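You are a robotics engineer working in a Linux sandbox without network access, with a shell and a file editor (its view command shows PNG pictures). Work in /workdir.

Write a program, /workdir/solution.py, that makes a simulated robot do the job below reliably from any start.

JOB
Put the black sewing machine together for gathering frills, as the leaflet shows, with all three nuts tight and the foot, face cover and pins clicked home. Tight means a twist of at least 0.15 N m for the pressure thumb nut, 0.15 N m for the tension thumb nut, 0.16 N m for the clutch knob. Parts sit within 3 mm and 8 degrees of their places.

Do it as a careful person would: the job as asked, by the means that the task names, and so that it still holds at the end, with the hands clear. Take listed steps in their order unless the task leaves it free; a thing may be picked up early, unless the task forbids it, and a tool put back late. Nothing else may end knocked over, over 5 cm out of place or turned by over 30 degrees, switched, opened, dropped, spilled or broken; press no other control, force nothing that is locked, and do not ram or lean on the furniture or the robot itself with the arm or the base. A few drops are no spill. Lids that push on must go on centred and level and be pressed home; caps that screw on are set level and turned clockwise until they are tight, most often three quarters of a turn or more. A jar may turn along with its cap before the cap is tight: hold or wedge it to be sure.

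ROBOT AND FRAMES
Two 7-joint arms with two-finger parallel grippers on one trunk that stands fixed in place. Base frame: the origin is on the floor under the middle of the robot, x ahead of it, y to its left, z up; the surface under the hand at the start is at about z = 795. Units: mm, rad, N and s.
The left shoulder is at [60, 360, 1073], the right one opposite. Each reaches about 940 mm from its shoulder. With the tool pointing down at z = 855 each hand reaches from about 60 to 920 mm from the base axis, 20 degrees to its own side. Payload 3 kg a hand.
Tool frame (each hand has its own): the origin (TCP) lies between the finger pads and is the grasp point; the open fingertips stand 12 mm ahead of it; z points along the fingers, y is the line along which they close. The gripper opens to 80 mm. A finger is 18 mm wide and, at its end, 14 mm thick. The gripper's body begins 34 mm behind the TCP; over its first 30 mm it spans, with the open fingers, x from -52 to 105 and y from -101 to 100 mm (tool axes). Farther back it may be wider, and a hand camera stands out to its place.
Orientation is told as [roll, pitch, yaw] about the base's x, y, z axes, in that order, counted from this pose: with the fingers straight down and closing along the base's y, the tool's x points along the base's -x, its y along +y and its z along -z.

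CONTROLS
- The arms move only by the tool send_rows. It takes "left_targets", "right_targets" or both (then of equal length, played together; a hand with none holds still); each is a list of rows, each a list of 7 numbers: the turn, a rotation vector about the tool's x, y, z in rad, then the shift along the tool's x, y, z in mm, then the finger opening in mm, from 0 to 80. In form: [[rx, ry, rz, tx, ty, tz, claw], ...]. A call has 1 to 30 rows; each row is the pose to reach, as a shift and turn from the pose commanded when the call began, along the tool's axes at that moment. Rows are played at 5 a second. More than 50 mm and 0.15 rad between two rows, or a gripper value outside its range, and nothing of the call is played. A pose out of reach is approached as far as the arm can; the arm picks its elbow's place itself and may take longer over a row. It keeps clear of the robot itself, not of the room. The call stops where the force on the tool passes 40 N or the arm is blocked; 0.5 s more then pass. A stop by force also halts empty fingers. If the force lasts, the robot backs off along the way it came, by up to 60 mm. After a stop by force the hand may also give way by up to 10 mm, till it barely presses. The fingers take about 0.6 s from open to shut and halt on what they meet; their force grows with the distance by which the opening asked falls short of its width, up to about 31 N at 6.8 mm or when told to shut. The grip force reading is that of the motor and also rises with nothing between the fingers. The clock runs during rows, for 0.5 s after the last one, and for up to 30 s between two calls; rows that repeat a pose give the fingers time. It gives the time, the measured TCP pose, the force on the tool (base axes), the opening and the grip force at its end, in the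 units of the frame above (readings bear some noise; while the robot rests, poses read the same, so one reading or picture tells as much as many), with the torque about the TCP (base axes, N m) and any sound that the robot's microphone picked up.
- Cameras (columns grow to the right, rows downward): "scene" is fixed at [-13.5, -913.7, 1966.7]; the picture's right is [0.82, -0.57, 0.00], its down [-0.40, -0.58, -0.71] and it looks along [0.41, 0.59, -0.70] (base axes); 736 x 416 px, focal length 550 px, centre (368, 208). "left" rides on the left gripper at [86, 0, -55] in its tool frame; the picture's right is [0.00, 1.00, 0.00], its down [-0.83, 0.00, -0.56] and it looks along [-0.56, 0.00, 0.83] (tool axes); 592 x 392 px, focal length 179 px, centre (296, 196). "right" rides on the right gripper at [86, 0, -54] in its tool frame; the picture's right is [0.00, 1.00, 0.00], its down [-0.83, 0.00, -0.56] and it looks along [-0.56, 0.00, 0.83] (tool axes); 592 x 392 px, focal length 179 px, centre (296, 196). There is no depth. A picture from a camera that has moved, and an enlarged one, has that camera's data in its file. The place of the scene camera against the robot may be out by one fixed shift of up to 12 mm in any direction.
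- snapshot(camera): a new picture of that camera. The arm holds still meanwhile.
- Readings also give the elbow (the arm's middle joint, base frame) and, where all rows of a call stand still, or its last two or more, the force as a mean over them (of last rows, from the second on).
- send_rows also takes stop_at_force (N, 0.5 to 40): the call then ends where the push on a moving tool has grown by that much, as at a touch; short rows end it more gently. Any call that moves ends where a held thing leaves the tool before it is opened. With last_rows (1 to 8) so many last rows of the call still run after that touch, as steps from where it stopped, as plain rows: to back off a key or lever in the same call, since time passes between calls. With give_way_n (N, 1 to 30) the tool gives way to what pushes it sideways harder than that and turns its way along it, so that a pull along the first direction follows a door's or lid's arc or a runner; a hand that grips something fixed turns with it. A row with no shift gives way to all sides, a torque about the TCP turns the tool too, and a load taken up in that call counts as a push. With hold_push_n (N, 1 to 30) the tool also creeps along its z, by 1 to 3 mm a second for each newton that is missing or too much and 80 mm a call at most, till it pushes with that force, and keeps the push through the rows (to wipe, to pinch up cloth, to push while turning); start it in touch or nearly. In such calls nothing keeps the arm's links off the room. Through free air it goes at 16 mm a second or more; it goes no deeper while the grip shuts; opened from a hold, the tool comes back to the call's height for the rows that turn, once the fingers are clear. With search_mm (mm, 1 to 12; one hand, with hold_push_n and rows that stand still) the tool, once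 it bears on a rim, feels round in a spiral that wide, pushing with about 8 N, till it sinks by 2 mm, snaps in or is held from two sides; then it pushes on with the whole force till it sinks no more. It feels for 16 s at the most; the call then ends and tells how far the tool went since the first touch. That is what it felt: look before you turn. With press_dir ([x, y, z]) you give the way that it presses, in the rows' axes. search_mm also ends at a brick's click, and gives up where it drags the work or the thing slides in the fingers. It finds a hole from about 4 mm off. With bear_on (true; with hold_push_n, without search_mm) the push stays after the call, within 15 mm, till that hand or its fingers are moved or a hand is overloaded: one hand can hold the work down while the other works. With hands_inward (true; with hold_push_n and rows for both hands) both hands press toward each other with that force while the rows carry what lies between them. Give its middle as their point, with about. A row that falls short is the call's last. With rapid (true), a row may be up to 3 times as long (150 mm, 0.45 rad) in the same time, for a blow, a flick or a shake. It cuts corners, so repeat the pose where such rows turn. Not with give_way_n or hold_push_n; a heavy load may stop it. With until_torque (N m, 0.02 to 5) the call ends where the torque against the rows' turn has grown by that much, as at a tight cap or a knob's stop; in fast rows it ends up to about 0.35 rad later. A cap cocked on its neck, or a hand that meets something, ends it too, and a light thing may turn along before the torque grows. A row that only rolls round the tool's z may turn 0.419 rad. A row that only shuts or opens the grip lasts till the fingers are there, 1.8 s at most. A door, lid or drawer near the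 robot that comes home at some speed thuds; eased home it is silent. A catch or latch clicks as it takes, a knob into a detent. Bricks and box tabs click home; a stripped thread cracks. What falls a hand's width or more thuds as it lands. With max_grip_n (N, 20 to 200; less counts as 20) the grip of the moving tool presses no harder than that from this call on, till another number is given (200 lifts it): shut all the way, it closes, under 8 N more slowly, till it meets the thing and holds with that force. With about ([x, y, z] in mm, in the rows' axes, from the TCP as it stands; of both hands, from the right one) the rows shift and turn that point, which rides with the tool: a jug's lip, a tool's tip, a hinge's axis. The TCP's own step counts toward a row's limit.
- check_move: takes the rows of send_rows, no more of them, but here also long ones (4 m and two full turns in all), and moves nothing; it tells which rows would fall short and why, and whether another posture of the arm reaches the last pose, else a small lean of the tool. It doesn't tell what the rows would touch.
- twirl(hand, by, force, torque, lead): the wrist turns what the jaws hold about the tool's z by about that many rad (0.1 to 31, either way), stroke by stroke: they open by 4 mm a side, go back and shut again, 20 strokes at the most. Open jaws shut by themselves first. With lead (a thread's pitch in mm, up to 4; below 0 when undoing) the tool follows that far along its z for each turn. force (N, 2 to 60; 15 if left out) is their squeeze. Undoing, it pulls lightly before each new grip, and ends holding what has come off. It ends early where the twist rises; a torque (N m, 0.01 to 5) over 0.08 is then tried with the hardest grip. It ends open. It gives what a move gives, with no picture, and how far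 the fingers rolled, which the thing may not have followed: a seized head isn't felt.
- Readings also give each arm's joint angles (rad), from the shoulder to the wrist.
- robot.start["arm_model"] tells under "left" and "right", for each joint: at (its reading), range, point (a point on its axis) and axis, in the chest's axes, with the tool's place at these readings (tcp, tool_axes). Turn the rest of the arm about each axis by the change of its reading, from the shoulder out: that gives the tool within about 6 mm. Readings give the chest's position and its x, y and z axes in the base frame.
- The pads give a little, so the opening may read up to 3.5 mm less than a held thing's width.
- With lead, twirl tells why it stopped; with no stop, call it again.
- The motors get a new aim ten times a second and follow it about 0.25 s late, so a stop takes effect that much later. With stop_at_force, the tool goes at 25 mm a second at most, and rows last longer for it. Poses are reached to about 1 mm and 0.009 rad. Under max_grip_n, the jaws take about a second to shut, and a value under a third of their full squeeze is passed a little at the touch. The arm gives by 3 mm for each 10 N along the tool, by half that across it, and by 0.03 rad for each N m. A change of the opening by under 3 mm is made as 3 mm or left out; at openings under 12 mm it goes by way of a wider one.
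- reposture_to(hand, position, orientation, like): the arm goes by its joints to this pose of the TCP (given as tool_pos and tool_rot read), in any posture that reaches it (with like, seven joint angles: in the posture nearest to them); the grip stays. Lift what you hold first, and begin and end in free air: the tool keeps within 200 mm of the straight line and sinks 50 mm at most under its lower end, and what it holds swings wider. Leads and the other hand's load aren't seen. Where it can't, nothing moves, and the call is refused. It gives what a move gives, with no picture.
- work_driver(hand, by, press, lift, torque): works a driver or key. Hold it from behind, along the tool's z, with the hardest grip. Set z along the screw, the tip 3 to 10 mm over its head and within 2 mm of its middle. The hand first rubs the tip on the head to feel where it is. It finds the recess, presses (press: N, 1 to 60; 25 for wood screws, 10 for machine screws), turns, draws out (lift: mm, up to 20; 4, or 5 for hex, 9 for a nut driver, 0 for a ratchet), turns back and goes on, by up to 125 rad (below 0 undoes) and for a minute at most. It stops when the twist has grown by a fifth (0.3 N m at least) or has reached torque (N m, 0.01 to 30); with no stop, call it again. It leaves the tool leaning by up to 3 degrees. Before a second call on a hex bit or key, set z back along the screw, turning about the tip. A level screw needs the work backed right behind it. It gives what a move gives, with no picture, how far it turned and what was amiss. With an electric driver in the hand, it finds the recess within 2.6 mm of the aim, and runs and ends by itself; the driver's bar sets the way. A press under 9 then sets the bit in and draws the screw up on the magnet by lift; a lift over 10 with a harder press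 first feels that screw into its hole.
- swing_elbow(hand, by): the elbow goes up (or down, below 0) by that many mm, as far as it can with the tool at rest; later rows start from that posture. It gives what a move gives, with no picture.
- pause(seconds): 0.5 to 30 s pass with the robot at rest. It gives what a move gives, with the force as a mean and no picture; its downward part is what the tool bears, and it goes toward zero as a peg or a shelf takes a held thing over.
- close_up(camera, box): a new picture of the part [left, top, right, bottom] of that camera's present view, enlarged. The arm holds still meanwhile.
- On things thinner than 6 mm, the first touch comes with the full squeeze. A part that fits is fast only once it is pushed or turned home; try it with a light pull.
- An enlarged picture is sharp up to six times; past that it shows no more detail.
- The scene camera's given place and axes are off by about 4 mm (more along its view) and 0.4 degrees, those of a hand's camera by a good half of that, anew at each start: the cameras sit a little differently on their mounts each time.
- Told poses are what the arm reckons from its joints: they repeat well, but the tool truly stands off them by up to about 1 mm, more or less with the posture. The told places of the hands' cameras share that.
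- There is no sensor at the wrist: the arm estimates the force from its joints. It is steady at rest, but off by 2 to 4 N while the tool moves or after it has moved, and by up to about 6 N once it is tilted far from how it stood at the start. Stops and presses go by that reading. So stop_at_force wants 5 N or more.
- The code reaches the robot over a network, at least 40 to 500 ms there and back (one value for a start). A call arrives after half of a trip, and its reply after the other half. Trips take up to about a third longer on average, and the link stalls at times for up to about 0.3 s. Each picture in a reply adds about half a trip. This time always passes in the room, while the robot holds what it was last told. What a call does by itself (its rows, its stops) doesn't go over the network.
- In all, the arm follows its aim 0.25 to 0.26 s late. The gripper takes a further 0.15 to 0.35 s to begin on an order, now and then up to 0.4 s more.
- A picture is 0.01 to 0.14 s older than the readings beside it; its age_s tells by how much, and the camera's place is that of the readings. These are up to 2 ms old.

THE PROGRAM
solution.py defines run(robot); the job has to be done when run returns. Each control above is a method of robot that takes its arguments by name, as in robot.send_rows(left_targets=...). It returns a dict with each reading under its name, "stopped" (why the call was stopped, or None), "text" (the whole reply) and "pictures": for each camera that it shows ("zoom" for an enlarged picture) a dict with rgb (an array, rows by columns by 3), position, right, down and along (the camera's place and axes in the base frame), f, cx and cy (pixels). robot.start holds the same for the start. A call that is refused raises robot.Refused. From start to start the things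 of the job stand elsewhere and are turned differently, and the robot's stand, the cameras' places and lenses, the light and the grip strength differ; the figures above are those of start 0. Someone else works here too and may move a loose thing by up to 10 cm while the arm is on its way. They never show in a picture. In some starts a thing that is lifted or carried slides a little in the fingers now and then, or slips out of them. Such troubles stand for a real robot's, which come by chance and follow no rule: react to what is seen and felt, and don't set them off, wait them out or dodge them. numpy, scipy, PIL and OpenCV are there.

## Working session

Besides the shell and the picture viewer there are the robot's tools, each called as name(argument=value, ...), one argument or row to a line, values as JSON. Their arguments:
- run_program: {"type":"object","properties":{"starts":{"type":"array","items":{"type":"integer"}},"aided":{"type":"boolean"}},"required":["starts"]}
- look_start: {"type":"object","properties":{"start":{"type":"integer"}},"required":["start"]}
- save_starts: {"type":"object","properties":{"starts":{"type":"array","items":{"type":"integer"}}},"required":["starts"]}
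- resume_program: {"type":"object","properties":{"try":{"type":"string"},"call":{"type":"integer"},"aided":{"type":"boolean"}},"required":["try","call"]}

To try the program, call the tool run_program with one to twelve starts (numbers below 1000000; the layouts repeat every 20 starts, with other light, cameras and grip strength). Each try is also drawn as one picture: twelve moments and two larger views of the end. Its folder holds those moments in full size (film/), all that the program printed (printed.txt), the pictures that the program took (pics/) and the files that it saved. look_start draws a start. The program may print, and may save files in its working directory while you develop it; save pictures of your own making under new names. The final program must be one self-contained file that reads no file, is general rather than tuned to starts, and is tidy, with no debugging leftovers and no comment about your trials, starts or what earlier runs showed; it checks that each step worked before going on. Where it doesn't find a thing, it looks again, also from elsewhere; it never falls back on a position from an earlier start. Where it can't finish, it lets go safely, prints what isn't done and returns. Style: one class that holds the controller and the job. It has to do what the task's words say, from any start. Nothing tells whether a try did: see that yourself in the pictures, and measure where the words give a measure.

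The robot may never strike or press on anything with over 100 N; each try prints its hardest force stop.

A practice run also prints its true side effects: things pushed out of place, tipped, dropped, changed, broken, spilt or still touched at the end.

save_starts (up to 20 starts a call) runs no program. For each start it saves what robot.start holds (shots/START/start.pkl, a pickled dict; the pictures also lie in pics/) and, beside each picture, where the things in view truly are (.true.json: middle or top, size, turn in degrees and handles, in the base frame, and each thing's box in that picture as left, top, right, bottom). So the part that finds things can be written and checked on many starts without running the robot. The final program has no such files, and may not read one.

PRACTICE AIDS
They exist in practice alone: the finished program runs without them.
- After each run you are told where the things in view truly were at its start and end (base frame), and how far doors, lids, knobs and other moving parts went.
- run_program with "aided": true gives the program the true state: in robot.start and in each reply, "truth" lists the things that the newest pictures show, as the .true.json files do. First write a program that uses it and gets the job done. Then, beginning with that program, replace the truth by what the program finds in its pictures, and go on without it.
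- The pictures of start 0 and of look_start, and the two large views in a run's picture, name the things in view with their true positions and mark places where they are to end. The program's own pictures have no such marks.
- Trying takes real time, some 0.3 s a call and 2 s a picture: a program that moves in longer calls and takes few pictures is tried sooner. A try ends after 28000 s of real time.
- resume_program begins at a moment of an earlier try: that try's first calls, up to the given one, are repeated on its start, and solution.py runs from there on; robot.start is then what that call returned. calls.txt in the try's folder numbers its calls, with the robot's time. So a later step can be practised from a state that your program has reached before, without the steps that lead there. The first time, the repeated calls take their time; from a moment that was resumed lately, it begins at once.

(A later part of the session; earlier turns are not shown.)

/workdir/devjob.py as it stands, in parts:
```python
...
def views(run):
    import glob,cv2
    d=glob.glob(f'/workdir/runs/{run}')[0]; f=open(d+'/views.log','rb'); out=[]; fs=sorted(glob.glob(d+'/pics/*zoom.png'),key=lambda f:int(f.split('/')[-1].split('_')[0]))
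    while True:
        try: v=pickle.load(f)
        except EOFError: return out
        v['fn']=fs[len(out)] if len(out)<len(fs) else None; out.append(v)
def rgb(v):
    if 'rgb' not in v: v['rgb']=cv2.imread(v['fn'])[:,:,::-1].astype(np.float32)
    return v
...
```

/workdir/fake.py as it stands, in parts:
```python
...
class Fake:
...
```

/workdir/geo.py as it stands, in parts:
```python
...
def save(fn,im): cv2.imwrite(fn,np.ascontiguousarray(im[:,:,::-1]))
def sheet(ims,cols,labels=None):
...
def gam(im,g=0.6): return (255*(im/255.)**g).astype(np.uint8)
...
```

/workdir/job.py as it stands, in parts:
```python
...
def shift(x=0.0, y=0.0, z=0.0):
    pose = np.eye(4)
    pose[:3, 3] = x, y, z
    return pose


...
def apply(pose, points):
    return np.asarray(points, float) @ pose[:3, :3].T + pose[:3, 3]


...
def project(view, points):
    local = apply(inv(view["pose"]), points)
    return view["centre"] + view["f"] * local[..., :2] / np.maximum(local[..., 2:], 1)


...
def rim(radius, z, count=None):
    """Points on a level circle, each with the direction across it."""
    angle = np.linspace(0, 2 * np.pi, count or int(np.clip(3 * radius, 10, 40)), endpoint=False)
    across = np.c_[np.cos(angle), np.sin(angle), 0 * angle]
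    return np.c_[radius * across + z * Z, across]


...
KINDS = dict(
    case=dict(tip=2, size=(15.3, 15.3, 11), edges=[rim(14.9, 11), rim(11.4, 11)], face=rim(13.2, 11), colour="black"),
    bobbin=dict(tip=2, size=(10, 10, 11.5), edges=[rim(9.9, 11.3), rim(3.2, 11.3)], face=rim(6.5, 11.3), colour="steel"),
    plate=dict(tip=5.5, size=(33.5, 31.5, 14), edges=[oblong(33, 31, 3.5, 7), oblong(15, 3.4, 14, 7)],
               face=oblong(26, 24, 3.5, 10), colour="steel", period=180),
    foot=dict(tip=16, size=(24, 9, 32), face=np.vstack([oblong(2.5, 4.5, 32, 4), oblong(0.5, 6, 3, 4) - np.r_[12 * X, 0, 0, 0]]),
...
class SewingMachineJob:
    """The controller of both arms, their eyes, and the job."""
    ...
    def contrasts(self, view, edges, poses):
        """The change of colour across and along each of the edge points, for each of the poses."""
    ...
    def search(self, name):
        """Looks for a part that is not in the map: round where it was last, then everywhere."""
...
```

run_program(
  starts=[140,145,148,156],
)

```text
start 140: the program ran to its end; ended at 1391 s after 782 calls; force stops 0; side effects: none; picture: runs/019_start140/film.png
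truly, at the start (base frame, mm): bobbin case middle [321.0, 368.0, 745.0], turned 137.0 degrees; wound bobbin middle [806.0, 244.0, 746.0], turned -155.0 degrees; bobbin cover plate middle [397.0, 456.0, 747.0], turned 64.0 degrees; tension disc middle [572.0, 473.0, 758.0], turned -58.0 degrees; tension disc middle [601.0, 426.0, 758.0], turned -58.0 degrees; short spring middle [575.0, -246.0, 746.0], turned 179.0 degrees; spoked hand wheel middle [459.0, -256.0, 754.0], turned -177.0 degrees; clutch washer middle [630.0, 379.0, 758.0], turned -58.0 degrees; spool felt middle [623.0, 504.0, 758.0], turned -58.0 degrees; cotton reel middle [633.0, -201.0, 761.0], turned -52.0 degrees; spool felt middle [652.0, 458.0, 758.0], turned -58.0 degrees; cotton reel middle [783.0, -57.0, 761.0], turned 154.0 degrees; gathering foot middle [351.0, 225.0, 756.0], turned -128.0 degrees; face cover middle [443.0, 362.0, 751.0], turned -9.0 degrees; pressure thumb nut middle [564.0, -192.0, 748.0], turned 31.0 degrees; tension thumb nut middle [340.0, -86.0, 746.0], turned -176.0 degrees
truly, at the end (base frame, mm): bobbin case middle [541.0, 209.0, 783.0], turned -134.0 degrees; bobbin cover plate middle [540.0, 209.0, 803.0], turned 90.0 degrees; long spring middle [540.0, 144.0, 1014.0], turned -82.0 degrees; tension disc middle [507.0, 143.0, 917.0], turned 90.0 degrees; tension disc middle [503.0, 143.0, 917.0], turned 90.0 degrees; spoked hand wheel middle [459.0, -256.0, 754.0], turned -177.0 degrees; clutch washer middle [540.0, -145.0, 945.0], turned 0.0 degrees; spool felt middle [541.0, -13.0, 997.0], turned 92.0 degrees; cotton reel middle [541.0, 53.0, 1021.0], turned -108.0 degrees; spool felt middle [540.0, 54.0, 997.0], turned -2.0 degrees; cotton reel middle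 [539.0, -12.0, 1020.0], turned 4.0 degrees; gathering foot middle [532.0, 149.0, 819.0], turned -90.0 degrees; face cover middle [540.0, 174.0, 933.0], turned 0.0 degrees; pressure thumb nut middle [540.0, 145.0, 1034.0], turned -133.0 degrees; tension thumb nut middle [480.0, 143.0, 918.0], turned 90.0 degrees; clutch knob middle [540.0, -161.0, 946.0], turned 0.0 degrees
770s pick pressure_nut r lean15 [24.3, -262.9, -60.3] [0.66 0.7] [0.76 0.5] o 24.0
#487 789s       >> send_rows right stopped in row 9 (right hand): the force on the tool changed by as much as was asked; the   [-204.2, -60.5, -41.8]
#490 793s    put pressure_nut [-199.7, -60.5, -60.3]
#505 812s pick pressure_nut l lean0 [-199.7, -60.5, -60.3] [0.73 0.8] [0.78 0.2] o 24.0
#516 891s    fit pressure_nut l stop(0.1 0.5 6.5|1 2 -0) T19.4(-0.3 0.4 3.2|0 1 -1)
#525 904s pick wheel r lean0 [-81.0, -325.6, -60.3] [0.39 0.7] [gone] o 47.0
#525 904s !! wheel it is not where it was
#537 924s pick wheel r lean0 [-80.0, -327.1, -60.3] [0.38 1.7] [gone] o 47.0
#537 924s !! wheel it is not where it was
#548 943s pick wheel r lean0 [-80.3, -327.1, -60.3] [0.36 1.2] [gone] o 47.0
#548 943s !! wheel it is not where it was
#548 943s GAVE UP wheel
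#561 961s pick washer l lean0 [89.6, 308.6, -44.1] [0.82 0.2] [0.97 0.2] o 30.0
#568 974s       >> send_rows left stopped in row 10 (left hand): the force on the tool changed by as much as was asked; the   [-200.5, -59.8, -46.9]
#571 978s    put washer [-200.3, -59.8, -60.3]
#586 997s pick washer r lean0 [-200.3, -59.8, -60.3] [0.65 1.3] [0.69 0.3] o 30.0
#603 1017s    fit washer r free(-1.0 -0.4 1.6|-2 -1 6)
#617 1038s pick knob r lean0 [-116.8, -460.3, -60.3] [0.60 0.7] [0.73 0.5] o 41.0
#634 1127s    fit knob r stop(-1.4 -1.7 9.0|-1 -6 -3) T19.0(-1.9 -1.5 4.8|2 0 -3)
#647 1145s pick pin 1 l lean0 [134.9, 348.8, -44.1] o 5.0
#660 1168s    fit pin 1 l stop(-0.0 -0.1 18.4|0 1 -1) S3(-0.5 -0.4 12.1|1 1 -0) stop(-0.4 -0.4 12.1|1 0 -0) P(0.3 -1.0 7.0|-4 2 26)snap
#673 1185s pick pin 2 l lean0 [154.2, 318.4, -44.1] o 5.0
#685 1218s    fit pin 2 l stop(0.5 -0.7 18.2|-0 -0 -0) S3(0.5 -0.9 7.9|1 0 -1)snap stop(0.6 -0.9 7.6|0 1 -0) P(1.5 -2.1 7.4|-3 3 25)
#698 1236s pick felt 1 l lean0 [110.8, 387.0, -44.1] [0.83 0.7] [0.83 0.5] o 27.8
#710 1264s    fit felt 1 l free(0.7 -0.5 10.1|0 2 3) S3(1.8 0.1 9.9|-1 1 0) free(1.9 -0.1 9.9|-1 1 3)
#722 1277s pick felt 2 l lean0 [81.5, 433.3, -44.1] [0.86 1.1] [0.85 0.4] o 26.8
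#732 1297s    fit felt 2 l free(0.2 0.1 9.7|1 1 3)
#746 1318s pick reel 1 r lean0 [94.2, -272.1, -60.3] [0.68 1.3] [0.45 1.9] o 30.5
#759 1352s    fit reel 1 r stop(0.8 -0.1 50.1|-0 0 1) S3(1.3 -2.1 -0.4|1 3 9) free(1.4 -2.1 -0.5|1 5 10)
#770 1367s pick reel 2 r lean0 [243.4, -127.2, -60.3] [0.75 0.7] [0.48 0.1] o 31.2
#781 1387s    fit reel 2 r free(0.6 -0.3 4.6|-1 1 3) free(0.8 0.3 0.4|-1 1 7)
#782 1391s end; not done ['wheel']

start 145: the program ran to its end; ended at 459 s after 229 calls; force stops 0; side effects: sm lid is still touched; picture: runs/019_start145/film.png
truly, at the start (base frame, mm): bobbin case middle [696.0, 394.0, 745.0], turned -128.0 degrees; wound bobbin middle [423.0, 400.0, 746.0], turned -8.0 degrees; bobbin cover plate middle [805.0, -17.0, 747.0], turned -101.0 degrees; long spring middle [438.0, -44.0, 749.0], turned -152.0 degrees; tension disc middle [620.0, 299.0, 758.0], turned -73.0 degrees; tension disc middle [636.0, 246.0, 758.0], turned -73.0 degrees; short spring middle [453.0, -485.0, 746.0], turned 43.0 degrees; spoked hand wheel middle [578.0, -409.0, 754.0], turned -61.0 degrees; clutch washer middle [652.0, 194.0, 758.0], turned -73.0 degrees; spool felt middle [677.0, 317.0, 758.0], turned -73.0 degrees; cotton reel middle [520.0, -637.0, 761.0], turned 34.0 degrees; spool felt middle [693.0, 264.0, 758.0], turned -73.0 degrees; cotton reel middle [420.0, -328.0, 761.0], turned 65.0 degrees; gathering foot middle [414.0, 38.0, 756.0], turned -88.0 degrees; face cover middle [436.0, 253.0, 751.0], turned -107.0 degrees; pressure thumb nut middle [549.0, 162.0, 748.0], turned 76.0 degrees
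truly, at the end (base frame, mm): bobbin case middle [445.0, 85.0, 745.0], turned 27.0 degrees; wound bobbin middle [590.0, 60.0, 784.0], turned -8.0 degrees; bobbin cover plate middle [590.0, 58.0, 827.0], turned -90.0 degrees; long spring middle [438.0, -44.0, 749.0], turned -152.0 degrees; tension disc middle [620.0, 299.0, 758.0], turned -73.0 degrees; tension disc middle [636.0, 246.0, 758.0], turned -73.0 degrees; short spring middle [453.0, -485.0, 746.0], turned 43.0 degrees; spoked hand wheel middle [578.0, -409.0, 754.0], turned -61.0 degrees; clutch washer middle [652.0, 194.0, 758.0], turned -73.0 degrees; spool felt middle [677.0, 317.0, 758.0], turned -73.0 degrees; cotton reel middle [520.0, -637.0, 761.0], turned 34.0 degrees; spool felt middle [693.0, 264.0, 758.0], turned -73.0 degrees; cotton reel middle [420.0, -328.0, 761.0], turned 65.0 degrees; gathering foot middle [414.0, 38.0, 756.0], turned -88.0 degrees; face cover middle [436.0, 253.0, 751.0], turned -107.0 degrees; pressure thumb nut middle [549.0, 162.0, 748.0], turned 76.0 degrees
#147 322s       >> send_rows left stopped in row 8 (left hand): the force on the tool changed by as much as was asked; the c  [-176.9, 194.3, -39.1]
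#150 326s    put case [-174.5, 190.2, -60.3]
#162 343s pick case l lean20 [-174.5, 190.2, -60.3] [0.48 1.0] [0.51 0.3] o 29.7
#163 345s    fit case l
#163 345s !! case it slipped out of the fingers
#163 345s GAVE UP case
#175 363s pick bobbin l lean15 [-167.6, 479.8, -60.3] [0.94 0.4] [0.96 0.3] o 17.8
#184 375s    fit bobbin l free(0.2 1.1 -0.9|-1 1 1)
#198 401s pick plate l lean31 [215.4, 62.3, -60.3] [0.87 0.4] [0.72 0.0] o 7.0
#203 407s       >> send_rows left stopped in row 7 (left hand): the force on the tool changed by as much as was asked; the c  [221.7, 171.3, -33.3]
#206 412s    put plate [224.7, 164.6, -60.3]
#216 425s pick plate l lean15 [224.7, 164.6, -60.3] [0.86 0.9] [0.86 0.3] o 7.3
#227 456s    fit plate l stop(0.1 0.4 6.9|-1 1 1) S3(-0.2 0.6 4.0|-1 1 2) stop(-0.2 0.8 4.0|-1 0 2) S5(1.1 -0.2 4.2|-1 2 0) stop(1.1 -0.1 4.2|-1 1 -0)
#227 456s !! plate it does not go in
#228 458s !! plate the left arm has no free way there
#228 458s !! plate the left arm has no free way there
#228 458s !! plate the left arm has no free way there
#228 458s GAVE UP plate
Traceback (most recent call last):
  File "solution.py", line 15, in run
    try: J.work()
         ~~~~~~^^
  File "/workdir/job.py", line 1282, in work
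    self.persist(name, self.advance, lambda: name in self.done)
    ~~~~~~~~~~~~^^^^^^^^^^^^^^^^^^^^^^^^^^^^^^^^^^^^^^^^^^^^^^^
  File "solution.py", line 13, in persist
    for h in list(J.held): J.back_off(h); J.put_down(h,J.free_spots(name)[0])
                                          ~~~~~~~~~~^^^^^^^^^^^^^^^^^^^^^^^^^
  File "/workdir/devjob.py", line 29, in put_down
    name=s.held[hand][0]; super().put_down(hand,spot); s.say('   put',name,s.M(s.parts[name]['pose']))
                          ~~~~~~~~~~~~~~~~^^^^^^^^^^^
  File "/workdir/job.py", line 1129, in put_down
    over, goal = self.bring(hand, self.plan_pick(hand, name, hold, spot))
                 ~~~~~~~~~~^^^^^^^^^^^^^^^^^^^^^^^^^^^^^^^^^^^^^^^^^^^^^^
  File "/workdir/job.py", line 1065, in bring
    raise RuntimeError(f"the {hand} arm has no free way there")
RuntimeError: the left arm has no free way there
#228 458s end; not done ['case', 'plate', 'foot', 'cover', 'disc 1', 'disc 2', 'short_spring', 'tension_nut', 'long_spring', 'pressure_nut', 'wheel', 'washer', 'knob', 'pin 1', 'pin 2', 'felt 1', 'felt 2', 'reel 1', 'reel 2']

start 148: the program ran to its end; ended at 1561 s after 925 calls; force stops 2, the hardest at 40 N; side effects: none; picture: runs/019_start148/film.png
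truly, at the start (base frame, mm): bobbin case middle [288.0, 748.0, 745.0], turned -75.0 degrees; wound bobbin middle [382.0, 844.0, 746.0], turned 137.0 degrees; bobbin cover plate middle [333.0, 658.0, 747.0], turned -93.0 degrees; long spring middle [268.0, 578.0, 749.0], turned -116.0 degrees; tension disc middle [626.0, 669.0, 758.0], turned -75.0 degrees; tension disc middle [640.0, 616.0, 758.0], turned -75.0 degrees; short spring middle [298.0, 176.0, 746.0], turned 17.0 degrees; spoked hand wheel middle [372.0, -8.0, 754.0], turned -24.0 degrees; clutch washer middle [654.0, 563.0, 758.0], turned -75.0 degrees; spool felt middle [684.0, 684.0, 758.0], turned -75.0 degrees; cotton reel middle [552.0, 25.0, 761.0], turned 17.0 degrees; spool felt middle [698.0, 631.0, 758.0], turned -75.0 degrees; cotton reel middle [482.0, 127.0, 761.0], turned -124.0 degrees; gathering foot middle [317.0, 554.0, 756.0], turned -116.0 degrees; face cover middle [429.0, 763.0, 751.0], turned -5.0 degrees; pressure thumb nut middle [565.0, 200.0, 748.0], turned 80.0 degrees
truly, at the end (base frame, mm): bobbin case middle [414.0, -140.0, 745.0], turned 61.0 degrees; wound bobbin middle [490.0, 560.0, 784.0], turned 138.0 degrees; bobbin cover plate middle [490.0, 559.0, 803.0], turned -90.0 degrees; long spring middle [490.0, 494.0, 1014.0], turned -144.0 degrees; tension disc middle [457.0, 493.0, 917.0], turned -90.0 degrees; tension disc middle [453.0, 493.0, 917.0], turned 90.0 degrees; short spring middle [445.0, 493.0, 917.0], turned -90.0 degrees; spoked hand wheel middle [371.0, -12.0, 754.0], turned -21.0 degrees; clutch washer middle [490.0, 205.0, 945.0], turned 0.0 degrees; spool felt middle [444.0, 9.0, 752.0], turned 5.0 degrees; cotton reel middle [491.0, 337.0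, 1020.0], turned 48.0 degrees; spool felt middle [490.0, 337.0, 997.0], turned -76.0 degrees; cotton reel middle [490.0, 405.0, 1016.0], turned -94.0 degrees; gathering foot middle [483.0, 499.0, 819.0], turned -90.0 degrees; face cover middle [490.0, 524.0, 933.0], turned -1.0 degrees; pressure thumb nut middle [565.0, 200.0, 748.0], turned 80.0 degrees
78s !! wheel it is not where it was
#652 1078s GAVE UP wheel
#667 1098s pick washer l lean0 [162.9, 143.5, -44.1] [0.79 0.7] [0.78 0.2] o 31.0
#689 1126s    fit washer l free(-0.5 -0.3 -1.2|-6 -5 0)
#701 1141s pick knob l lean0 [24.9, -560.4, -60.3] [0.60 0.6] [0.62 0.6] o 40.3
#724 1235s    fit knob l free(-0.6 0.4 7.7|-11 -1 0) T20.1(-1.6 -0.9 3.3|-4 -2 -2)
#738 1258s pick pin 1 l lean0 [218.0, 168.4, -44.1] o 5.3
#748 1272s    fit pin 1 l stop(0.2 0.7 13.0|3 1 3) P(1.5 0.2 7.5|-1 0 25)snap
#760 1288s pick pin 2 l lean0 [227.1, 133.5, -44.1] o 5.0
#769 1302s    fit pin 2 l stop(0.7 -0.0 13.4|3 -0 1) P(2.5 -0.3 7.2|-1 0 27)snap
#781 1317s pick felt 1 l lean0 [192.7, 265.0, -44.1] [0.83 0.5] [0.82 0.3] o 27.0
#790 1354s    fit felt 1 l free(0.6 0.4 10.8|2 -0 5) S3(-2.2 -0.6 10.6|5 -1 6) free(-2.1 -0.6 10.6|4 0 11) S5(-1.1 1.5 11.1|2 -1 0) free(-0.3 1.9 10.8|2 -1 5)
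#790 1354s !! felt 1 it does not go in
#795 1363s       >> send_rows left stopped in row 3 (left hand): the force on the tool passed its limit at 40 N (the readings  [-48.5, -411.0, -29.4]
#795 1363s !! felt 1 the left hand met something
#799 1367s       >> send_rows left stopped in row 3 (left hand): the force on the tool changed by as much as was asked; the c  [-45.8, -411.8, -29.5]
#802 1370s    put felt 1 [-45.9, -411.7, -60.3]
#807 1375s pick felt 1 l lean0 [-45.9, -411.7, -60.3] [gone] o 41.9
#807 1375s !! felt 1 it is not where it was
#813 1382s GAVE UP felt 1
#827 1406s pick felt 2 l lean0 [206.6, 212.0, -44.1] [0.86 1.3] [0.86 0.8] o 28.2
#836 1431s    fit felt 2 l free(1.1 0.1 11.7|3 -1 5) S3(-2.0 -0.4 12.1|2 0 1) free(-1.8 -0.7 11.8|2 2 8) S5(1.4 1.2 11.7|0 2 0) free(1.5 1.3 11.6|-2 2 7)
#836 1431s !! felt 2 it does not go in
#843 1445s       >> send_rows left stopped in row 8 (left hand): the force on the tool changed by as much as was asked; the c  [49.5, -509.1, -47.6]
#846 1449s    put felt 2 [49.7, -509.4, -60.3]
#858 1462s pick felt 2 l lean0 [49.7, -509.4, -60.3] [0.73 0.7] [0.80 0.2] o 27.9
#869 1490s    fit felt 2 l stop(-0.0 0.4 53.5|2 -1 -0) S3(-0.1 3.0 9.3|3 -1 -1) free(0.1 2.9 9.3|2 0 2)
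#881 1507s pick reel 1 l lean0 [-8.1, -294.1, -60.3] [0.66 0.9] [0.43 1.7] o 31.6
#892 1526s    fit reel 1 l free(0.3 0.1 4.3|2 2 -1) free(0.5 0.1 -0.7|1 2 -0)
#905 1542s pick reel 2 l lean0 [62.2, -395.9, -60.3] [0.68 0.9] [0.48 2.0] o 30.1
#916 1559s    fit reel 2 l free(-0.0 -0.2 2.7|4 -0 -1) free(0.2 0.0 0.3|3 -0 5)
#917 1561s end; not done ['case', 'pressure_nut', 'wheel', 'felt 1']

start 156: the program ran to its end; ended at 1429 s after 753 calls; force stops 18, the hardest at 54 N; side effects: none; picture: runs/019_start156/film.png
truly, at the start (base frame, mm): bobbin case middle [554.0, 428.0, 745.0], turned 84.0 degrees; wound bobbin middle [456.0, 427.0, 746.0], turned 99.0 degrees; bobbin cover plate middle [475.0, 292.0, 747.0], turned -93.0 degrees; long spring middle [475.0, 26.0, 749.0], turned -54.0 degrees; tension disc middle [719.0, 473.0, 758.0], turned -115.0 degrees; tension disc middle [696.0, 423.0, 758.0], turned -115.0 degrees; short spring middle [424.0, 228.0, 746.0], turned 151.0 degrees; spoked hand wheel middle [523.0, -390.0, 754.0], turned -41.0 degrees; clutch washer middle [673.0, 373.0, 758.0], turned -115.0 degrees; spool felt middle [773.0, 449.0, 758.0], turned -115.0 degrees; cotton reel middle [681.0, -293.0, 761.0], turned -170.0 degrees; spool felt middle [750.0, 399.0, 758.0], turned -115.0 degrees; cotton reel middle [494.0, -166.0, 761.0], turned 152.0 degrees; gathering foot middle [495.0, 168.0, 756.0], turned -75.0 degrees; face cover middle [571.0, 539.0, 751.0], turned 102.0 degrees; pressure thumb nut middle [550.0, 346.0, 748.0], turned 117.0 degrees
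truly, at the end (base frame, mm): bobbin case middle [642.0, 222.0, 789.0], turned -55.0 degrees; wound bobbin middle [456.0, 427.0, 746.0], turned 99.0 degrees; bobbin cover plate middle [475.0, 292.0, 747.0], turned -93.0 degrees; long spring middle [639.0, 145.0, 1014.0], turned -15.0 degrees; tension disc middle [603.0, 143.0, 917.0], turned -90.0 degrees; tension disc middle [607.0, 143.0, 917.0], turned 90.0 degrees; short spring middle [595.0, 143.0, 917.0], turned 90.0 degrees; spoked hand wheel middle [523.0, -390.0, 754.0], turned -41.0 degrees; clutch washer middle [640.0, -145.0, 945.0], turned -180.0 degrees; spool felt middle [640.0, -13.0, 997.0], turned -25.0 degrees; cotton reel middle [640.0, -13.0, 1020.0], turned -110.0 degrees; spool felt middle [639.0, 54.0, 997.0], turned 96.0 degrees; cotton reel middle [640.0, 54.0, 1020.0], turned -178.0 degrees; gathering foot middle [495.0, 168.0, 756.0], turned -75.0 degrees; face cover middle [640.0, 174.0, 933.0], turned 179.0 degrees; pressure thumb nut middle [640.0, 145.0, 1034.0], turned -151.0 degrees

#530 1063s pick pin 1 l lean0 [91.0, 287.2, -44.1] o 4.9
#542 1082s    fit pin 1 l stop(0.9 -0.1 12.6|-2 1 1) P(1.7 -1.3 7.5|-3 1 26)snap
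#555 1100s pick pin 2 l lean0 [76.0, 254.4, -44.1] o 4.9
#567 1118s    fit pin 2 l stop(0.3 -1.0 12.1|-2 1 2) P(1.2 -1.6 7.3|-4 2 25)snap
#581 1139s pick felt 1 l lean0 [109.7, 328.1, -44.1] [0.87 0.5] [0.86 0.3] o 27.8
#591 1169s    fit felt 1 l free(0.1 -0.5 10.9|-1 1 5) S3(-2.3 0.1 11.1|0 2 1) free(-2.1 -0.5 10.8|-1 1 5) S5(0.3 0.7 10.7|-2 0 3) free(0.5 0.5 10.6|-2 1 7)
#591 1169s !! felt 1 it does not go in
#598 1181s       >> send_rows left stopped in row 9 (left hand): the force on the tool changed by as much as was asked; the c  [-199.5, -60.3, -47.9]
#601 1185s    put felt 1 [-199.5, -60.4, -60.3]
#611 1196s       >> send_rows left stopped in row 1 (left hand): the force on the tool passed its limit at 40 N (the readings  [-199.6, -59.8, -48.0]
#614 1200s pick felt 1 l lean0 [-199.5, -60.4, -60.3] [0.82 0.3] [0.85 0.2] o 42.1
#614 1200s !! felt 1 the fingers did not get it
#626 1214s pick felt 1 l lean0 [-199.3, -60.0, -60.3] [0.83 1.8] [0.87 0.1] o 27.6
#639 1238s    fit felt 1 l stop(1.1 -0.2 54.6|-1 1 1) S3(-1.2 -0.5 9.0|1 1 2) free(-1.1 -0.6 9.0|0 1 3)
#652 1260s pick felt 2 l lean0 [132.6, 378.1, -44.1] [0.87 0.8] [0.86 0.4] o 27.8
#662 1289s    fit felt 2 l free(0.5 -0.3 10.7|-1 1 5) S3(-1.9 0.3 10.7|1 1 1) free(-2.0 0.5 10.7|1 1 6) S5(0.1 -0.3 10.7|-2 1 2) free(0.5 -0.6 10.6|-2 1 6)
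#662 1289s !! felt 2 it does not go in
#669 1301s       >> send_rows left stopped in row 10 (left hand): the force on the tool changed by as much as was asked; the   [-200.2, -59.9, -48.1]
#672 1306s    put felt 2 [-199.9, -60.0, -60.3]
#679 1314s       >> send_rows left stopped in row 10 (left hand): the force on the tool passed its limit at 40 N (the reading  [-200.8, -58.7, -48.0]
#682 1317s pick felt 2 l lean0 [-199.9, -60.0, -60.3] [0.83 1.2] [0.84 0.1] o 41.9
#682 1317s !! felt 2 the fingers did not get it
#694 1331s pick felt 2 l lean0 [-200.3, -58.9, -60.3] [0.84 0.1] [0.85 0.3] o 27.8
#704 1349s    fit felt 2 l free(0.1 -0.6 9.3|-1 1 3)
#717 1367s pick reel 1 l lean0 [-145.4, -237.2, -60.3] [0.75 0.9] [0.54 0.1] o 31.2
#728 1386s    fit reel 1 l free(0.3 -0.1 3.6|-1 0 1) free(0.2 -0.4 0.5|-1 1 3)
#741 1407s pick reel 2 r lean0 [40.3, -363.7, -60.3] [0.72 1.0] [0.44 0.5] o 30.7
#752 1426s    fit reel 2 r free(0.1 -0.0 2.7|-2 -1 -2) free(0.3 0.2 0.2|-2 -0 2)
#753 1429s end; not done ['bobbin', 'plate', 'foot', 'wheel']
```

```bash
cd /workdir; f(){ sed -e 's/stopped in row \([0-9]*\) ([a-z]* hand): the force on the tool changed by as much as was asked; the c\?/touch r\1/' -e 's/stopped in row \([0-9]*\) ([a-z]* hand): the force on the tool passed its limit at 40 N (the readings\?/40N r\1/' -e 's/ \+/ /g' -e 's/send_rows //' $1; }; f runs/019_start140/printed.txt | grep -v "touch r\| put " | head -26;  echo; f runs/019_start145/printed.txt | head -16; echo; f runs/019_start148/printed.txt | head -20
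```

```text
#79 140s survey [539.9 70.4 800.3] missing [] low {}
#91 175s pick case l lean20 [-218.6, 296.9, -60.3] [0.41 0.8] [0.46 0.1] o 29.0
#112 202s fit case l stop(-0.3 -0.1 1.2|2 2 0)
#125 219s pick bobbin l lean15 [265.2, 173.8, -60.3] [0.84 0.5] [0.87 0.3] o 18.0
#134 230s fit bobbin l stop(0.7 0.1 1.6|-1 1 0)
#146 246s pick plate l lean15 [-143.6, 384.8, -60.3] [0.91 0.3] [0.84 0.1] o 7.2
#158 267s fit plate l stop(-0.3 0.1 4.1|-0 1 1) S3(-1.2 -1.4 0.0|0 0 -2) free(-1.2 -1.3 0.0|-1 0 1)
#172 290s pick foot r lean18 [-181.6, 148.4, -60.3] [0.62 1.7] [0.60 0.9] o 13.5
#197 326s pick foot l lean60 [-77.9, -35.1, 0.0] [0.37 2.6] [0.31 1.6] o 13.0
#217 356s fit foot l stop(-13.2 -0.8 0.2|-4 -3 -3) S3(-4.4 0.7 2.8|-4 -3 -3) free(-6.1 0.7 3.0|-3 -3 -3) free(-10.9 -0.4 0.9|-10 -3 -3) P(-9.5 -0.4 1.1|-26 -2 1)snap
#231 376s pick cover l lean0 [-96.7, 291.1, -60.3] [0.91 1.2] [0.87 0.2] o 16.8
#248 397s fit cover l free(0.0 0.4 0.4|9 -3 4) P(0.9 0.3 -1.2|4 7 27)snap
#259 411s pick disc 1 l lean0 [30.8, 401.8, -44.1] [0.77 0.6] [0.76 0.2] o 25.0
#301 463s fit disc 1 l free(-0.4 -0.5 1.4|-2 -4 9)
#315 482s pick disc 2 l lean0 [60.0, 355.3, -44.1] [0.76 0.1] [0.71 0.2] o 25.0
#351 526s fit disc 2 l free(-0.2 -0.5 1.6|-3 -3 11)
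#367 556s pick short_spring r lean0 [35.1, -317.0, -60.3] [0.71 0.5] [0.64 0.2] o 16.0
#385 579s fit short_spring r free(-0.5 -0.1 0.7|3 -1 5)
#398 596s pick tension_nut r lean0 [-199.2, -157.6, -60.3] [0.69 0.6] [0.69 0.2] o 25.5
#420 691s fit tension_nut r stop(-0.7 -0.2 12.8|3 1 2) S3(-0.4 -1.2 6.3|3 1 3) free(-0.5 -1.1 6.3|3 -1 7) T20.6(-0.9 -1.2 2.3|4 3 2)
#432 708s pick long_spring l lean15 [138.2, 103.3, -60.3] [0.72 0.5] [gone] o 27.0
#432 708s !! long_spring it is not where it was
#448 732s pick long_spring l lean0 [201.5, 143.2, -60.3] [0.87 0.2] [0.81 0.2] o 13.0
#460 751s fit long_spring l free(0.4 -0.3 0.0|-1 2 6)
#473 770s pick pressure_nut r lean15 [24.3, -262.9, -60.3] [0.66 0.7] [0.76 0.5] o 24.0
#505 812s pick pressure_nut l lean0 [-199.7, -60.5, -60.3] [0.73 0.8] [0.78 0.2] o 24.0

#78 160s survey [590. -79.4 800. ] missing [] low {}
#90 192s pick case l lean20 [106.0, 473.8, -60.3] [0.72 0.4] [0.63 0.4] o 29.4
#100 227s fit case l stop(-0.3 1.1 8.8|-3 2 1) S3(-0.9 3.8 6.0|-13 5 12) stop(-1.0 3.8 6.0|-8 3 2) S5(-0.9 3.5 6.2|1 0 3) stop(-0.9 3.5 6.0|-2 1 3)
#100 227s !! case it does not go in
#110 244s >> left touch r9 [-177.2, 193.2, -42.0]
#113 249s put case [-175.0, 189.4, -60.3]
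#125 266s pick case l lean20 [-175.0, 189.4, -60.3] [0.47 0.6] [0.47 0.4] o 29.4
#139 308s fit case l stop(-0.6 -0.0 8.9|-3 0 2) S3(-1.0 -0.1 6.5|1 -4 8) stop(-1.0 -0.0 6.7|-2 1 0) S5(-0.9 -0.1 6.8|-1 0 1) stop(-0.9 -0.1 6.8|-1 1 1)
#139 308s !! case it does not go in
 REFUSED reposture_to it found no way there; nothing moved
#147 322s >> left touch r8 [-176.9, 194.3, -39.1]
#150 326s put case [-174.5, 190.2, -60.3]
#162 343s pick case l lean20 [-174.5, 190.2, -60.3] [0.48 1.0] [0.51 0.3] o 29.7
#163 345s fit case l
#163 345s !! case it slipped out of the fingers
#163 345s GAVE UP case

#83 164s survey [489.5 420.4 799.2] missing [] low {}
#83 164s make_room knob
#97 198s pick knob l lean0 [-165.2, 64.0, -60.3] [0.53 0.8] [0.44 0.8] o 40.3
#115 226s >> left touch r9 [24.8, -559.9, -46.0]
#118 230s put knob [24.9, -560.4, -60.3]
#132 252s pick case l lean20 [-201.4, 327.5, -60.3] [0.49 0.9] [0.55 0.2] o 29.8
#142 277s fit case l stop(-0.4 0.6 9.2|-4 -0 -1) S3(-1.3 0.5 7.0|2 -2 -1) stop(-1.3 0.5 7.0|1 -2 -2) S5(-1.5 0.3 7.0|4 -2 -0) stop(-1.6 0.5 6.8|2 -1 -1)
#142 277s !! case it does not go in
#158 300s put case [-75.1, -559.7, -60.3]
#170 314s pick case l lean20 [-75.1, -559.7, -60.3] [0.50 0.8] [0.63 0.6] o 29.8
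#186 347s fit case l stop(-1.0 0.5 7.9|1 -1 1) S3(-1.0 0.1 7.9|3 -1 1) stop(-1.2 0.3 7.7|2 -0 1) S5(-1.0 0.1 6.6|1 -0 0) stop(-0.9 0.1 6.6|1 -1 -0)
#186 347s !! case it does not go in
#197 365s >> left touch r10 [-72.9, -563.2, -42.0]
#200 369s put case [-75.8, -560.2, -60.3]
#212 382s pick case l lean20 [-75.8, -560.2, -60.3] [0.54 0.5] [0.58 0.2] o 29.8
#227 412s fit case l stop(-0.0 -0.1 12.2|-2 -1 3) S3(-4.3 -0.9 6.3|1 0 0) stop(-4.3 -0.9 6.3|2 0 -1) S5(-4.3 -1.0 6.0|3 1 -1) stop(-4.2 -0.9 5.9|2 1 -2)
#227 412s !! case it does not go in
#227 412s GAVE UP case
#239 430s >> left touch r9 [-71.7, -562.7, -42.2]
#242 434s put case [-75.0, -559.4, -60.3]
```

```bash
cd /workdir; cat geo.py | head -40; cat > vv.py <<'E'
"""vv.py RUN doing tag [cols] : sheet of logged views"""
from devjob import *
from geo import save,sheet,gam
import sys,glob,re
def pickv(runs,doing,tag):
    out=[]
    for d in sorted(glob.glob('runs/'+runs)):
        for v in views(d[5:]):
            if v['fn'] and re.fullmatch(doing,str(v['doing'])) and re.search(tag,' '.join(v['tags'])): v['run']=d.split('start')[1]; out.append(v)
    return out
if __name__=='__main__':
    V=pickv(*sys.argv[1:4]); cols=int(sys.argv[4]) if len(sys.argv)>4 else 4; V=V[:int(sys.argv[5])] if len(sys.argv)>5 else V[:16]
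    w=1300//cols
    save('v/a.png',sheet([gam(cv2.resize(rgb(v)['rgb'],(w,w*392//592),interpolation=cv2.INTER_AREA),0.7) for v in V],cols,[f"{v['run']} #{v['n']} {v['doing']} {v['tags'][0]}" for v in V]))
E
python3 vv.py '019*' case 'check_hold fit|^fit' 4
```

```text
import json, glob, numpy as np, cv2, pickle
def load(fn):
    j=json.load(open(fn[:-4]+'.json'))
    for k in ('position','right','down','along'): j[k]=np.array(j[k],float)
    j['rgb']=cv2.imread(fn)[:,:,::-1].copy(); j['fn']=fn
    return j
def proj(p,X):
    X=np.asarray(X,float)-p['position']
    z=X@p['along']
    return np.stack([p['cx']+p['f']*(X@p['right'])/z, p['cy']+p['f']*(X@p['down'])/z],-1)
def ray(p,uv):
    uv=np.asarray(uv,float)
    d=p['along']+((uv[...,:1]-p['cx'])*p['right']+(uv[...,1:]-p['cy'])*p['down'])/p['f']
    return d/np.linalg.norm(d,axis=-1,keepdims=True)
def hit(p,uv,z,n=(0,0,1)):
    n=np.array(n,float); d=ray(p,uv)
    return p['position']+d*((z-p['position']@n)/(d@n))[...,None]
def tri(obs):
    A=np.zeros((3,3)); b=np.zeros(3)
    for p,uv in obs:
        d=ray(p,uv); M=np.eye(3)-np.outer(d,d); A+=M; b+=M@p['position']
    X=np.linalg.solve(A,b)
    return X,[float(np.linalg.norm(np.cross(ray(p,uv),X-p['position']))) for p,uv in obs]
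def rect(p,O,ex,ey,W,H,s):
    """plane picture: pixel (i,j) = O+ex*(i-W/2)/s+ey*(j-H/2)/s"""
    i,j=np.meshgrid((np.arange(W)-W/2)/s,(np.arange(H)-H/2)/s)
    X=np.array(O,float)+i[...,None]*np.array(ex,float)+j[...,None]*np.array(ey,float)
    uv=proj(p,X).astype(np.float32)-0.5
    return cv2.remap(p['rgb'],uv[...,0],uv[...,1],cv2.INTER_CUBIC)
def save(fn,im): cv2.imwrite(fn,np.ascontiguousarray(im[:,:,::-1]))
def sheet(ims,cols,labels=None):
    h=max(i.shape[0] for i in ims); w=max(i.shape[1] for i in ims)
    rows=(len(ims)+cols-1)//cols
    o=np.zeros((rows*h,cols*w,3),np.uint8)
    for k,im in enumerate(ims):
        y,x=k//cols*h,k%cols*w
        if im.ndim==2: im=np.dstack([im]*3)
        o[y:y+im.shape[0],x:x+im.shape[1]]=im
        if labels is not None: cv2.putText(o,str(labels[k]),(x+4,y+16),0,0.55,(255,255,0),1,cv2.LINE_AA)
    return o
```

View /workdir/v/a.png

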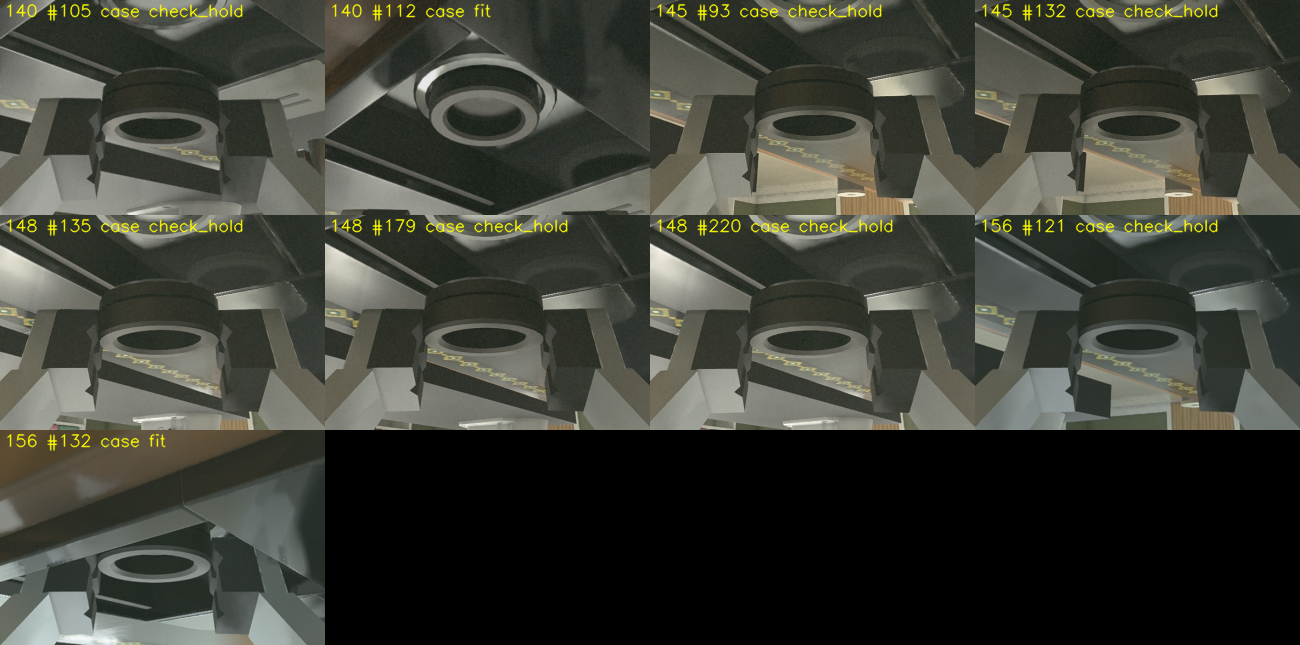

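```bash
cd /workdir; cat > tr.sh <<'E'
sed -e 's/stopped in row \([0-9]*\) ([a-z]* hand): the force on the tool changed by as much as was asked; the c\?/touch r\1/' -e 's/stopped in row \([0-9]*\) ([a-z]* hand): the force on the tool passed its limit at 40 N (the readings\?/40N r\1/' -e 's/ \+/ /g' -e 's/send_rows //' -e 's/^#[0-9]* [0-9]*s //' $1
E
sh tr.sh runs/019_start148/printed.txt | sed -n '21,62p' | grep -v "touch r\| put " | cut -c1-210; echo; sh tr.sh runs/019_start156/printed.txt | grep " *fit\|!!" | head -28| cut -c1-200
```

```text
pick bobbin l lean15 [-108.6, 423.0, -60.3] [0.87 0.3] [0.88 0.2] o 18.0
fit bobbin l free(0.2 0.8 -1.1|0 -1 -1)
pick plate l lean15 [-156.4, 237.0, -60.3] [0.77 0.6] [0.84 0.6] o 7.4
 REFUSED reposture_to it found no way there; nothing moved
 REFUSED reposture_to it found no way there; nothing moved
 REFUSED reposture_to it found no way there; nothing moved
fit plate l stop(0.8 0.1 2.2|1 -1 -0) S3(-0.0 -1.7 -0.1|3 -1 -1) free(0.0 -1.7 -0.2|2 -0 1)
pick foot l lean18 [-164.9, 129.5, -60.3] [0.73 0.5] [0.62 0.1] o 13.6
put foot [-76.4, 172.1, 0.0]
pick foot l lean58 [-76.4, 172.1, 0.0] [0.44 2.9] [0.31 1.7] o 13.3
fit foot l free(-9.0 1.4 0.3|-9 1 -0) S3(-0.6 0.8 2.4|-3 -0 -2) free(-5.8 1.3 2.5|-0 -1 -3) stop(-12.1 0.0 1.1|-1 -3 -1) P(-9.1 -0.0 1.4|-1 -3 -2)snap
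pick cover l lean0 [-60.5, 342.0, -60.3] [0.90 1.2] [0.82 0.6] o 17.1
fit cover l stop(-0.1 0.9 6.5|2 2 -6) S3(-0.3 -0.8 0.2|2 2 -4) free(-0.3 -0.8 0.2|2 1 -1) P(-0.4 -1.2 -1.9|0 -2 25)snap
pick disc 1 l lean0 [134.7, 249.8, -44.1] [0.78 0.5] [0.73 0.4] o 26.0
fit disc 1 l free(0.0 0.2 -0.5|-3 -2 7)
pick disc 2 l lean0 [148.9, 196.8, -44.1] [0.74 0.7] [0.70 0.3] o 26.0
fit disc 2 l stop(0.5 0.0 0.9|-0 -4 3)
pick short_spring l lean0 [-191.9, -244.9, -60.3] [0.66 1.1] [0.50 1.0] o 15.2
fit short_spring l free(-0.4 0.7 -1.3|-1 -1 1)
pick tension_nut l lean0 [84.3, -270.0, -60.3] [0.71 1.9] [gone] o 39.1
!! tension_nut it is not where it was
pick tension_nut l lean0 [142.0, -344.7, -60.3] [0.68 1.3] [0.70 0.2] o 26.4
fit tension_nut l stop(0.5 0.5 5.6|-1 -3 3) T19.9(0.8 0.9 4.6|-2 -4 2)
pick long_spring l lean0 [-221.6, 157.9, -60.3] [0.65 0.9] [0.59 0.4] o 13.3
 REFUSED reposture_to it found no way there; nothing moved
 REFUSED reposture_to it found no way there; nothing moved
 REFUSED reposture_to it found no way there; nothing moved
 REFUSED reposture_to it found no way there; nothing moved
 REFUSED reposture_to it found no way there; nothing moved
fit long_spring l free(0.1 0.7 0.6|3 2 4)
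pick pressure_nut l lean15 [75.7, -221.2, -60.3] [gone] o 37.2
!! pressure_nut it is not where it was
pick pressure_nut l lean15 [75.6, -220.4, -60.3] [gone] o 37.2
!! pressure_nut it is not where it was
pick pressure_nut l lean15 [75.7, -220.4, -60.3] [gone] o 37.2
!! pressure_nut it is not where it was
GAVE UP pressure_nut
pick wheel l lean0 [-117.3, -428.8, -60.3] [0.31 1.0] [gone] o 47.4
!! wheel it is not where it was
pick wheel l lean0 [-117.6, -429.1, -60.3] [0.34 0.8] [gone] o 47.4
!! wheel it is not where it was

fit case l stop(-0.4 0.7 6.6|1 1 1) S3(-0.3 0.8 6.7|1 1 2) stop(-0.4 0.7 6.6|-0 1 1) S5(0.1 4.0 3.6|-1 4 8) stop(0.1 3.9 3.3|-1 1 1)
!! bobbin the left arm was stopped on its way
!! bobbin the left arm was stopped on its way
!! bobbin the left arm was stopped on its way
!! bobbin the left arm was stopped on its way
!! bobbin the left arm was stopped on its way
!! plate the left arm was stopped on its way
!! plate the left arm was stopped on its way
!! plate the left arm was stopped on its way
!! plate the left arm was stopped on its way
!! plate the left arm was stopped on its way
!! foot the left arm was stopped on its way
!! foot the left arm was stopped on its way
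!! foot the left arm was stopped on its way
!! foot the left arm was stopped on its way
!! foot the left arm was stopped on its way
fit cover l free(-0.6 -0.3 0.1|2 0 4) P(0.5 -0.5 -3.1|-1 7 26)snap
fit disc 1 l free(0.0 -1.0 -0.0|-2 -1 4)
fit disc 2 l free(-0.6 -0.5 0.5|-1 2 1)
fit short_spring l free(0.3 -0.8 0.0|-1 2 2)
fit tension_nut l free(0.4 -0.4 6.4|1 3 3) T20.1(-0.1 -0.8 2.0|-2 1 -1)
fit long_spring r free(-0.0 0.7 0.8|-2 -0 4)
fit pressure_nut l free(0.1 0.0 6.8|-1 2 2) T19.4(-0.1 0.5 3.9|0 1 1)
!! wheel it is not where it was
!! wheel it is not where it was
!! wheel it is not where it was
fit washer r free(-0.7 -0.8 0.2|-4 -1 2)
fit knob r stop(-1.9 -1.0 8.2|-4 -2 -1) T19.4(-1.7 -1.0 5.3|-0 3 0)
```

```bash
cd /workdir; cat > v9.py <<'E'
from vv import *
V=pickv('019*140','wheel','^sight')[:2]+pickv('019*148','pressure_nut','^sight')[:1]+pickv('019*140','foot','^sight')[:4]+pickv('019*140','pin 1','^pick')[:2]+pickv('019*140','reel 1','^sight')[:2]+pickv('019*148','reel 2','^sight')[:1]
w=325
save('v/a.png',sheet([gam(cv2.resize(rgb(v)['rgb'],(w,w*392//592),interpolation=cv2.INTER_AREA),0.8) for v in V],4,[f"{v['run']} #{v['n']} {v['doing']}" for v in V]))
E
python3 v9.py
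```

```text
(no output)
```

View /workdir/v/a.png

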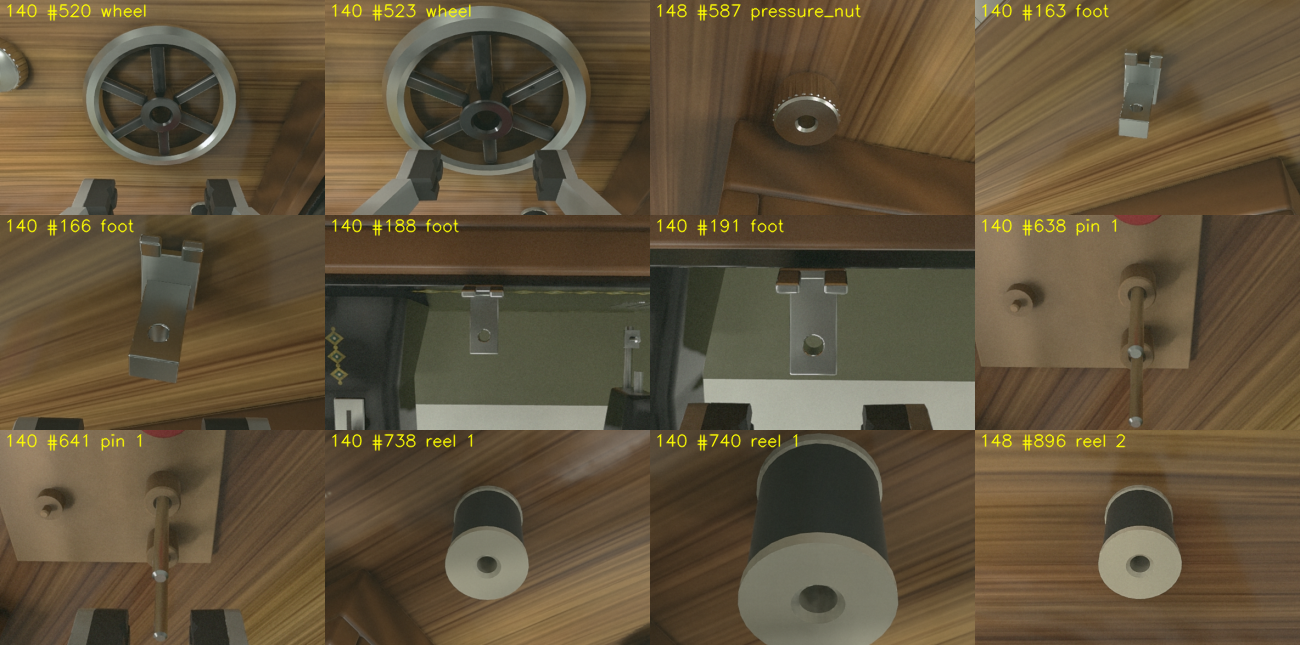

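```bash
cd /workdir; cat > t_rz.py <<'E'
from vv import *
from fake import Fake
J=SewingMachineJob(Fake(0))
def events(runs,name):
    V=pickv(runs,name,'^sight'); out=[]
    for v in V:
        if out and v['n']-out[-1][-1]['n']<6 and v['run']==out[-1][-1]['run']: out[-1].append(v)
        else: out.append([v])
    return [[rgb(v) for v in e] for e in out if len(e)==2]
def score(v,edges,poses):
    a,b=J.contrasts(v,edges,poses); return ((a-b)/(a+b+1.2)).mean(1)
def rzmap(E,P,rs,zs):
    R=np.zeros((len(zs),len(rs)))
    for e,p in zip(E,P):
        for v in e:
            for j,r in enumerate(rs): R[:,j]+=score(v,rim(r,0,36),np.array([p@shift(z=z) for z in zs]))
    return R/len(E)/2
if __name__=='__main__':
  ims=[];lab=[]
  for name in sys.argv[2:]:
    kind=name.split()[0]; K=KINDS[kind]; E=events(sys.argv[1],name)[:6]; h=K['size'][2]
    P=[shift(*(e[1]['point']-h/2*Z)) for e in E]
    rims=[[np.hypot(*e[0,:2]),e[0,2]] for e in K['edges']]
    g=np.array([shift(x,y) for x in np.arange(-8,9)*0.25 for y in np.arange(-8,9)*0.25]); g2=np.array([shift(x*3,y*3) for x,y in g[:,:2,3]])
    for it in range(5):
        # shared shift along the view azimuth goes with a change of height
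        best=None
        for dz in np.arange(-8,9)*(0.5 if kind=='wheel' else 0.25):
            edges=np.vstack([rim(r,z+dz,30) for r,z in rims]); tot=0; Q=[]
            for e,p in zip(E,P):
                a=e[1]['pose'][:3,3]-p[:3,3]; p=shift(*(a[:2]/(a[2]-h)*dz*0.85))@p
                s=sum(score(v,edges,p@g) for v in e); tot+=s.max(); Q.append(p@g[s.argmax()])
            if best is None or tot>best[0]: best=tot,dz,Q
        P=best[2]; rims=[[r,z+best[1]] for r,z in rims]
        for k,(r,z) in enumerate(rims):
            rs,zs=r+np.arange(-6,7)*0.15,z+np.arange(-8,9)*0.25; R=rzmap(E,P,rs,zs); i,j=np.unravel_index(R.argmax(),R.shape); rims[k]=[rs[j],zs[i]]
    print(name,len(E),round(best[0]/len(E)/2,2),np.round(rims,1).tolist(),flush=True)
    v=E[0][1]; im=gam(v['rgb'],0.8).copy()
    for r,z in rims:
        for p in project(v,apply(P[0],rim(r,z,30)[:,:3])): cv2.circle(im,tuple(np.round(p).astype(int).tolist()),2,(255,0,255),-1)
    ims.append(cv2.resize(im,(325,215),interpolation=cv2.INTER_AREA)); lab.append(name)
  save('v/a.png',sheet(ims,4,lab))
E
time python3 t_rz.py '019*' case bobbin 'disc .' short_spring tension_nut long_spring pressure_nut wheel washer knob 'felt .' 'reel .'
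```

```text
case 6 0.66 [[15.5, 10.2], [10.5, 10.0]]
bobbin 3 0.92 [[9.9, 11.6], [2.9, 11.0]]
disc . 6 0.85 [[13.5, 2.2], [4.0, 4.0]]
short_spring 3 0.66 [[8.2, 10.5], [6.1, 10.2]]
tension_nut 4 0.68 [[13.4, 12.0], [3.4, 11.5]]
long_spring 4 0.61 [[6.8, 18.0], [5.5, 18.3]]
pressure_nut 3 0.82 [[11.6, 16.8], [4.4, 16.8]]
wheel 6 0.64 [[55.6, 23.2], [61.6, 23.5], [17.0, 27.2], [8.4, 26.0]]
washer 5 0.78 [[15.9, 3.5], [5.1, 4.5]]
knob 5 0.63 [[20.5, 15.7]]
felt . 6 0.8 [[14.3, 4.5], [3.6, 4.5]]
reel . 6 0.8 [[16.0, 42.2], [4.0, 40.8]]
real	0m40.790s
user	0m40.890s
sys	0m0.076s
```

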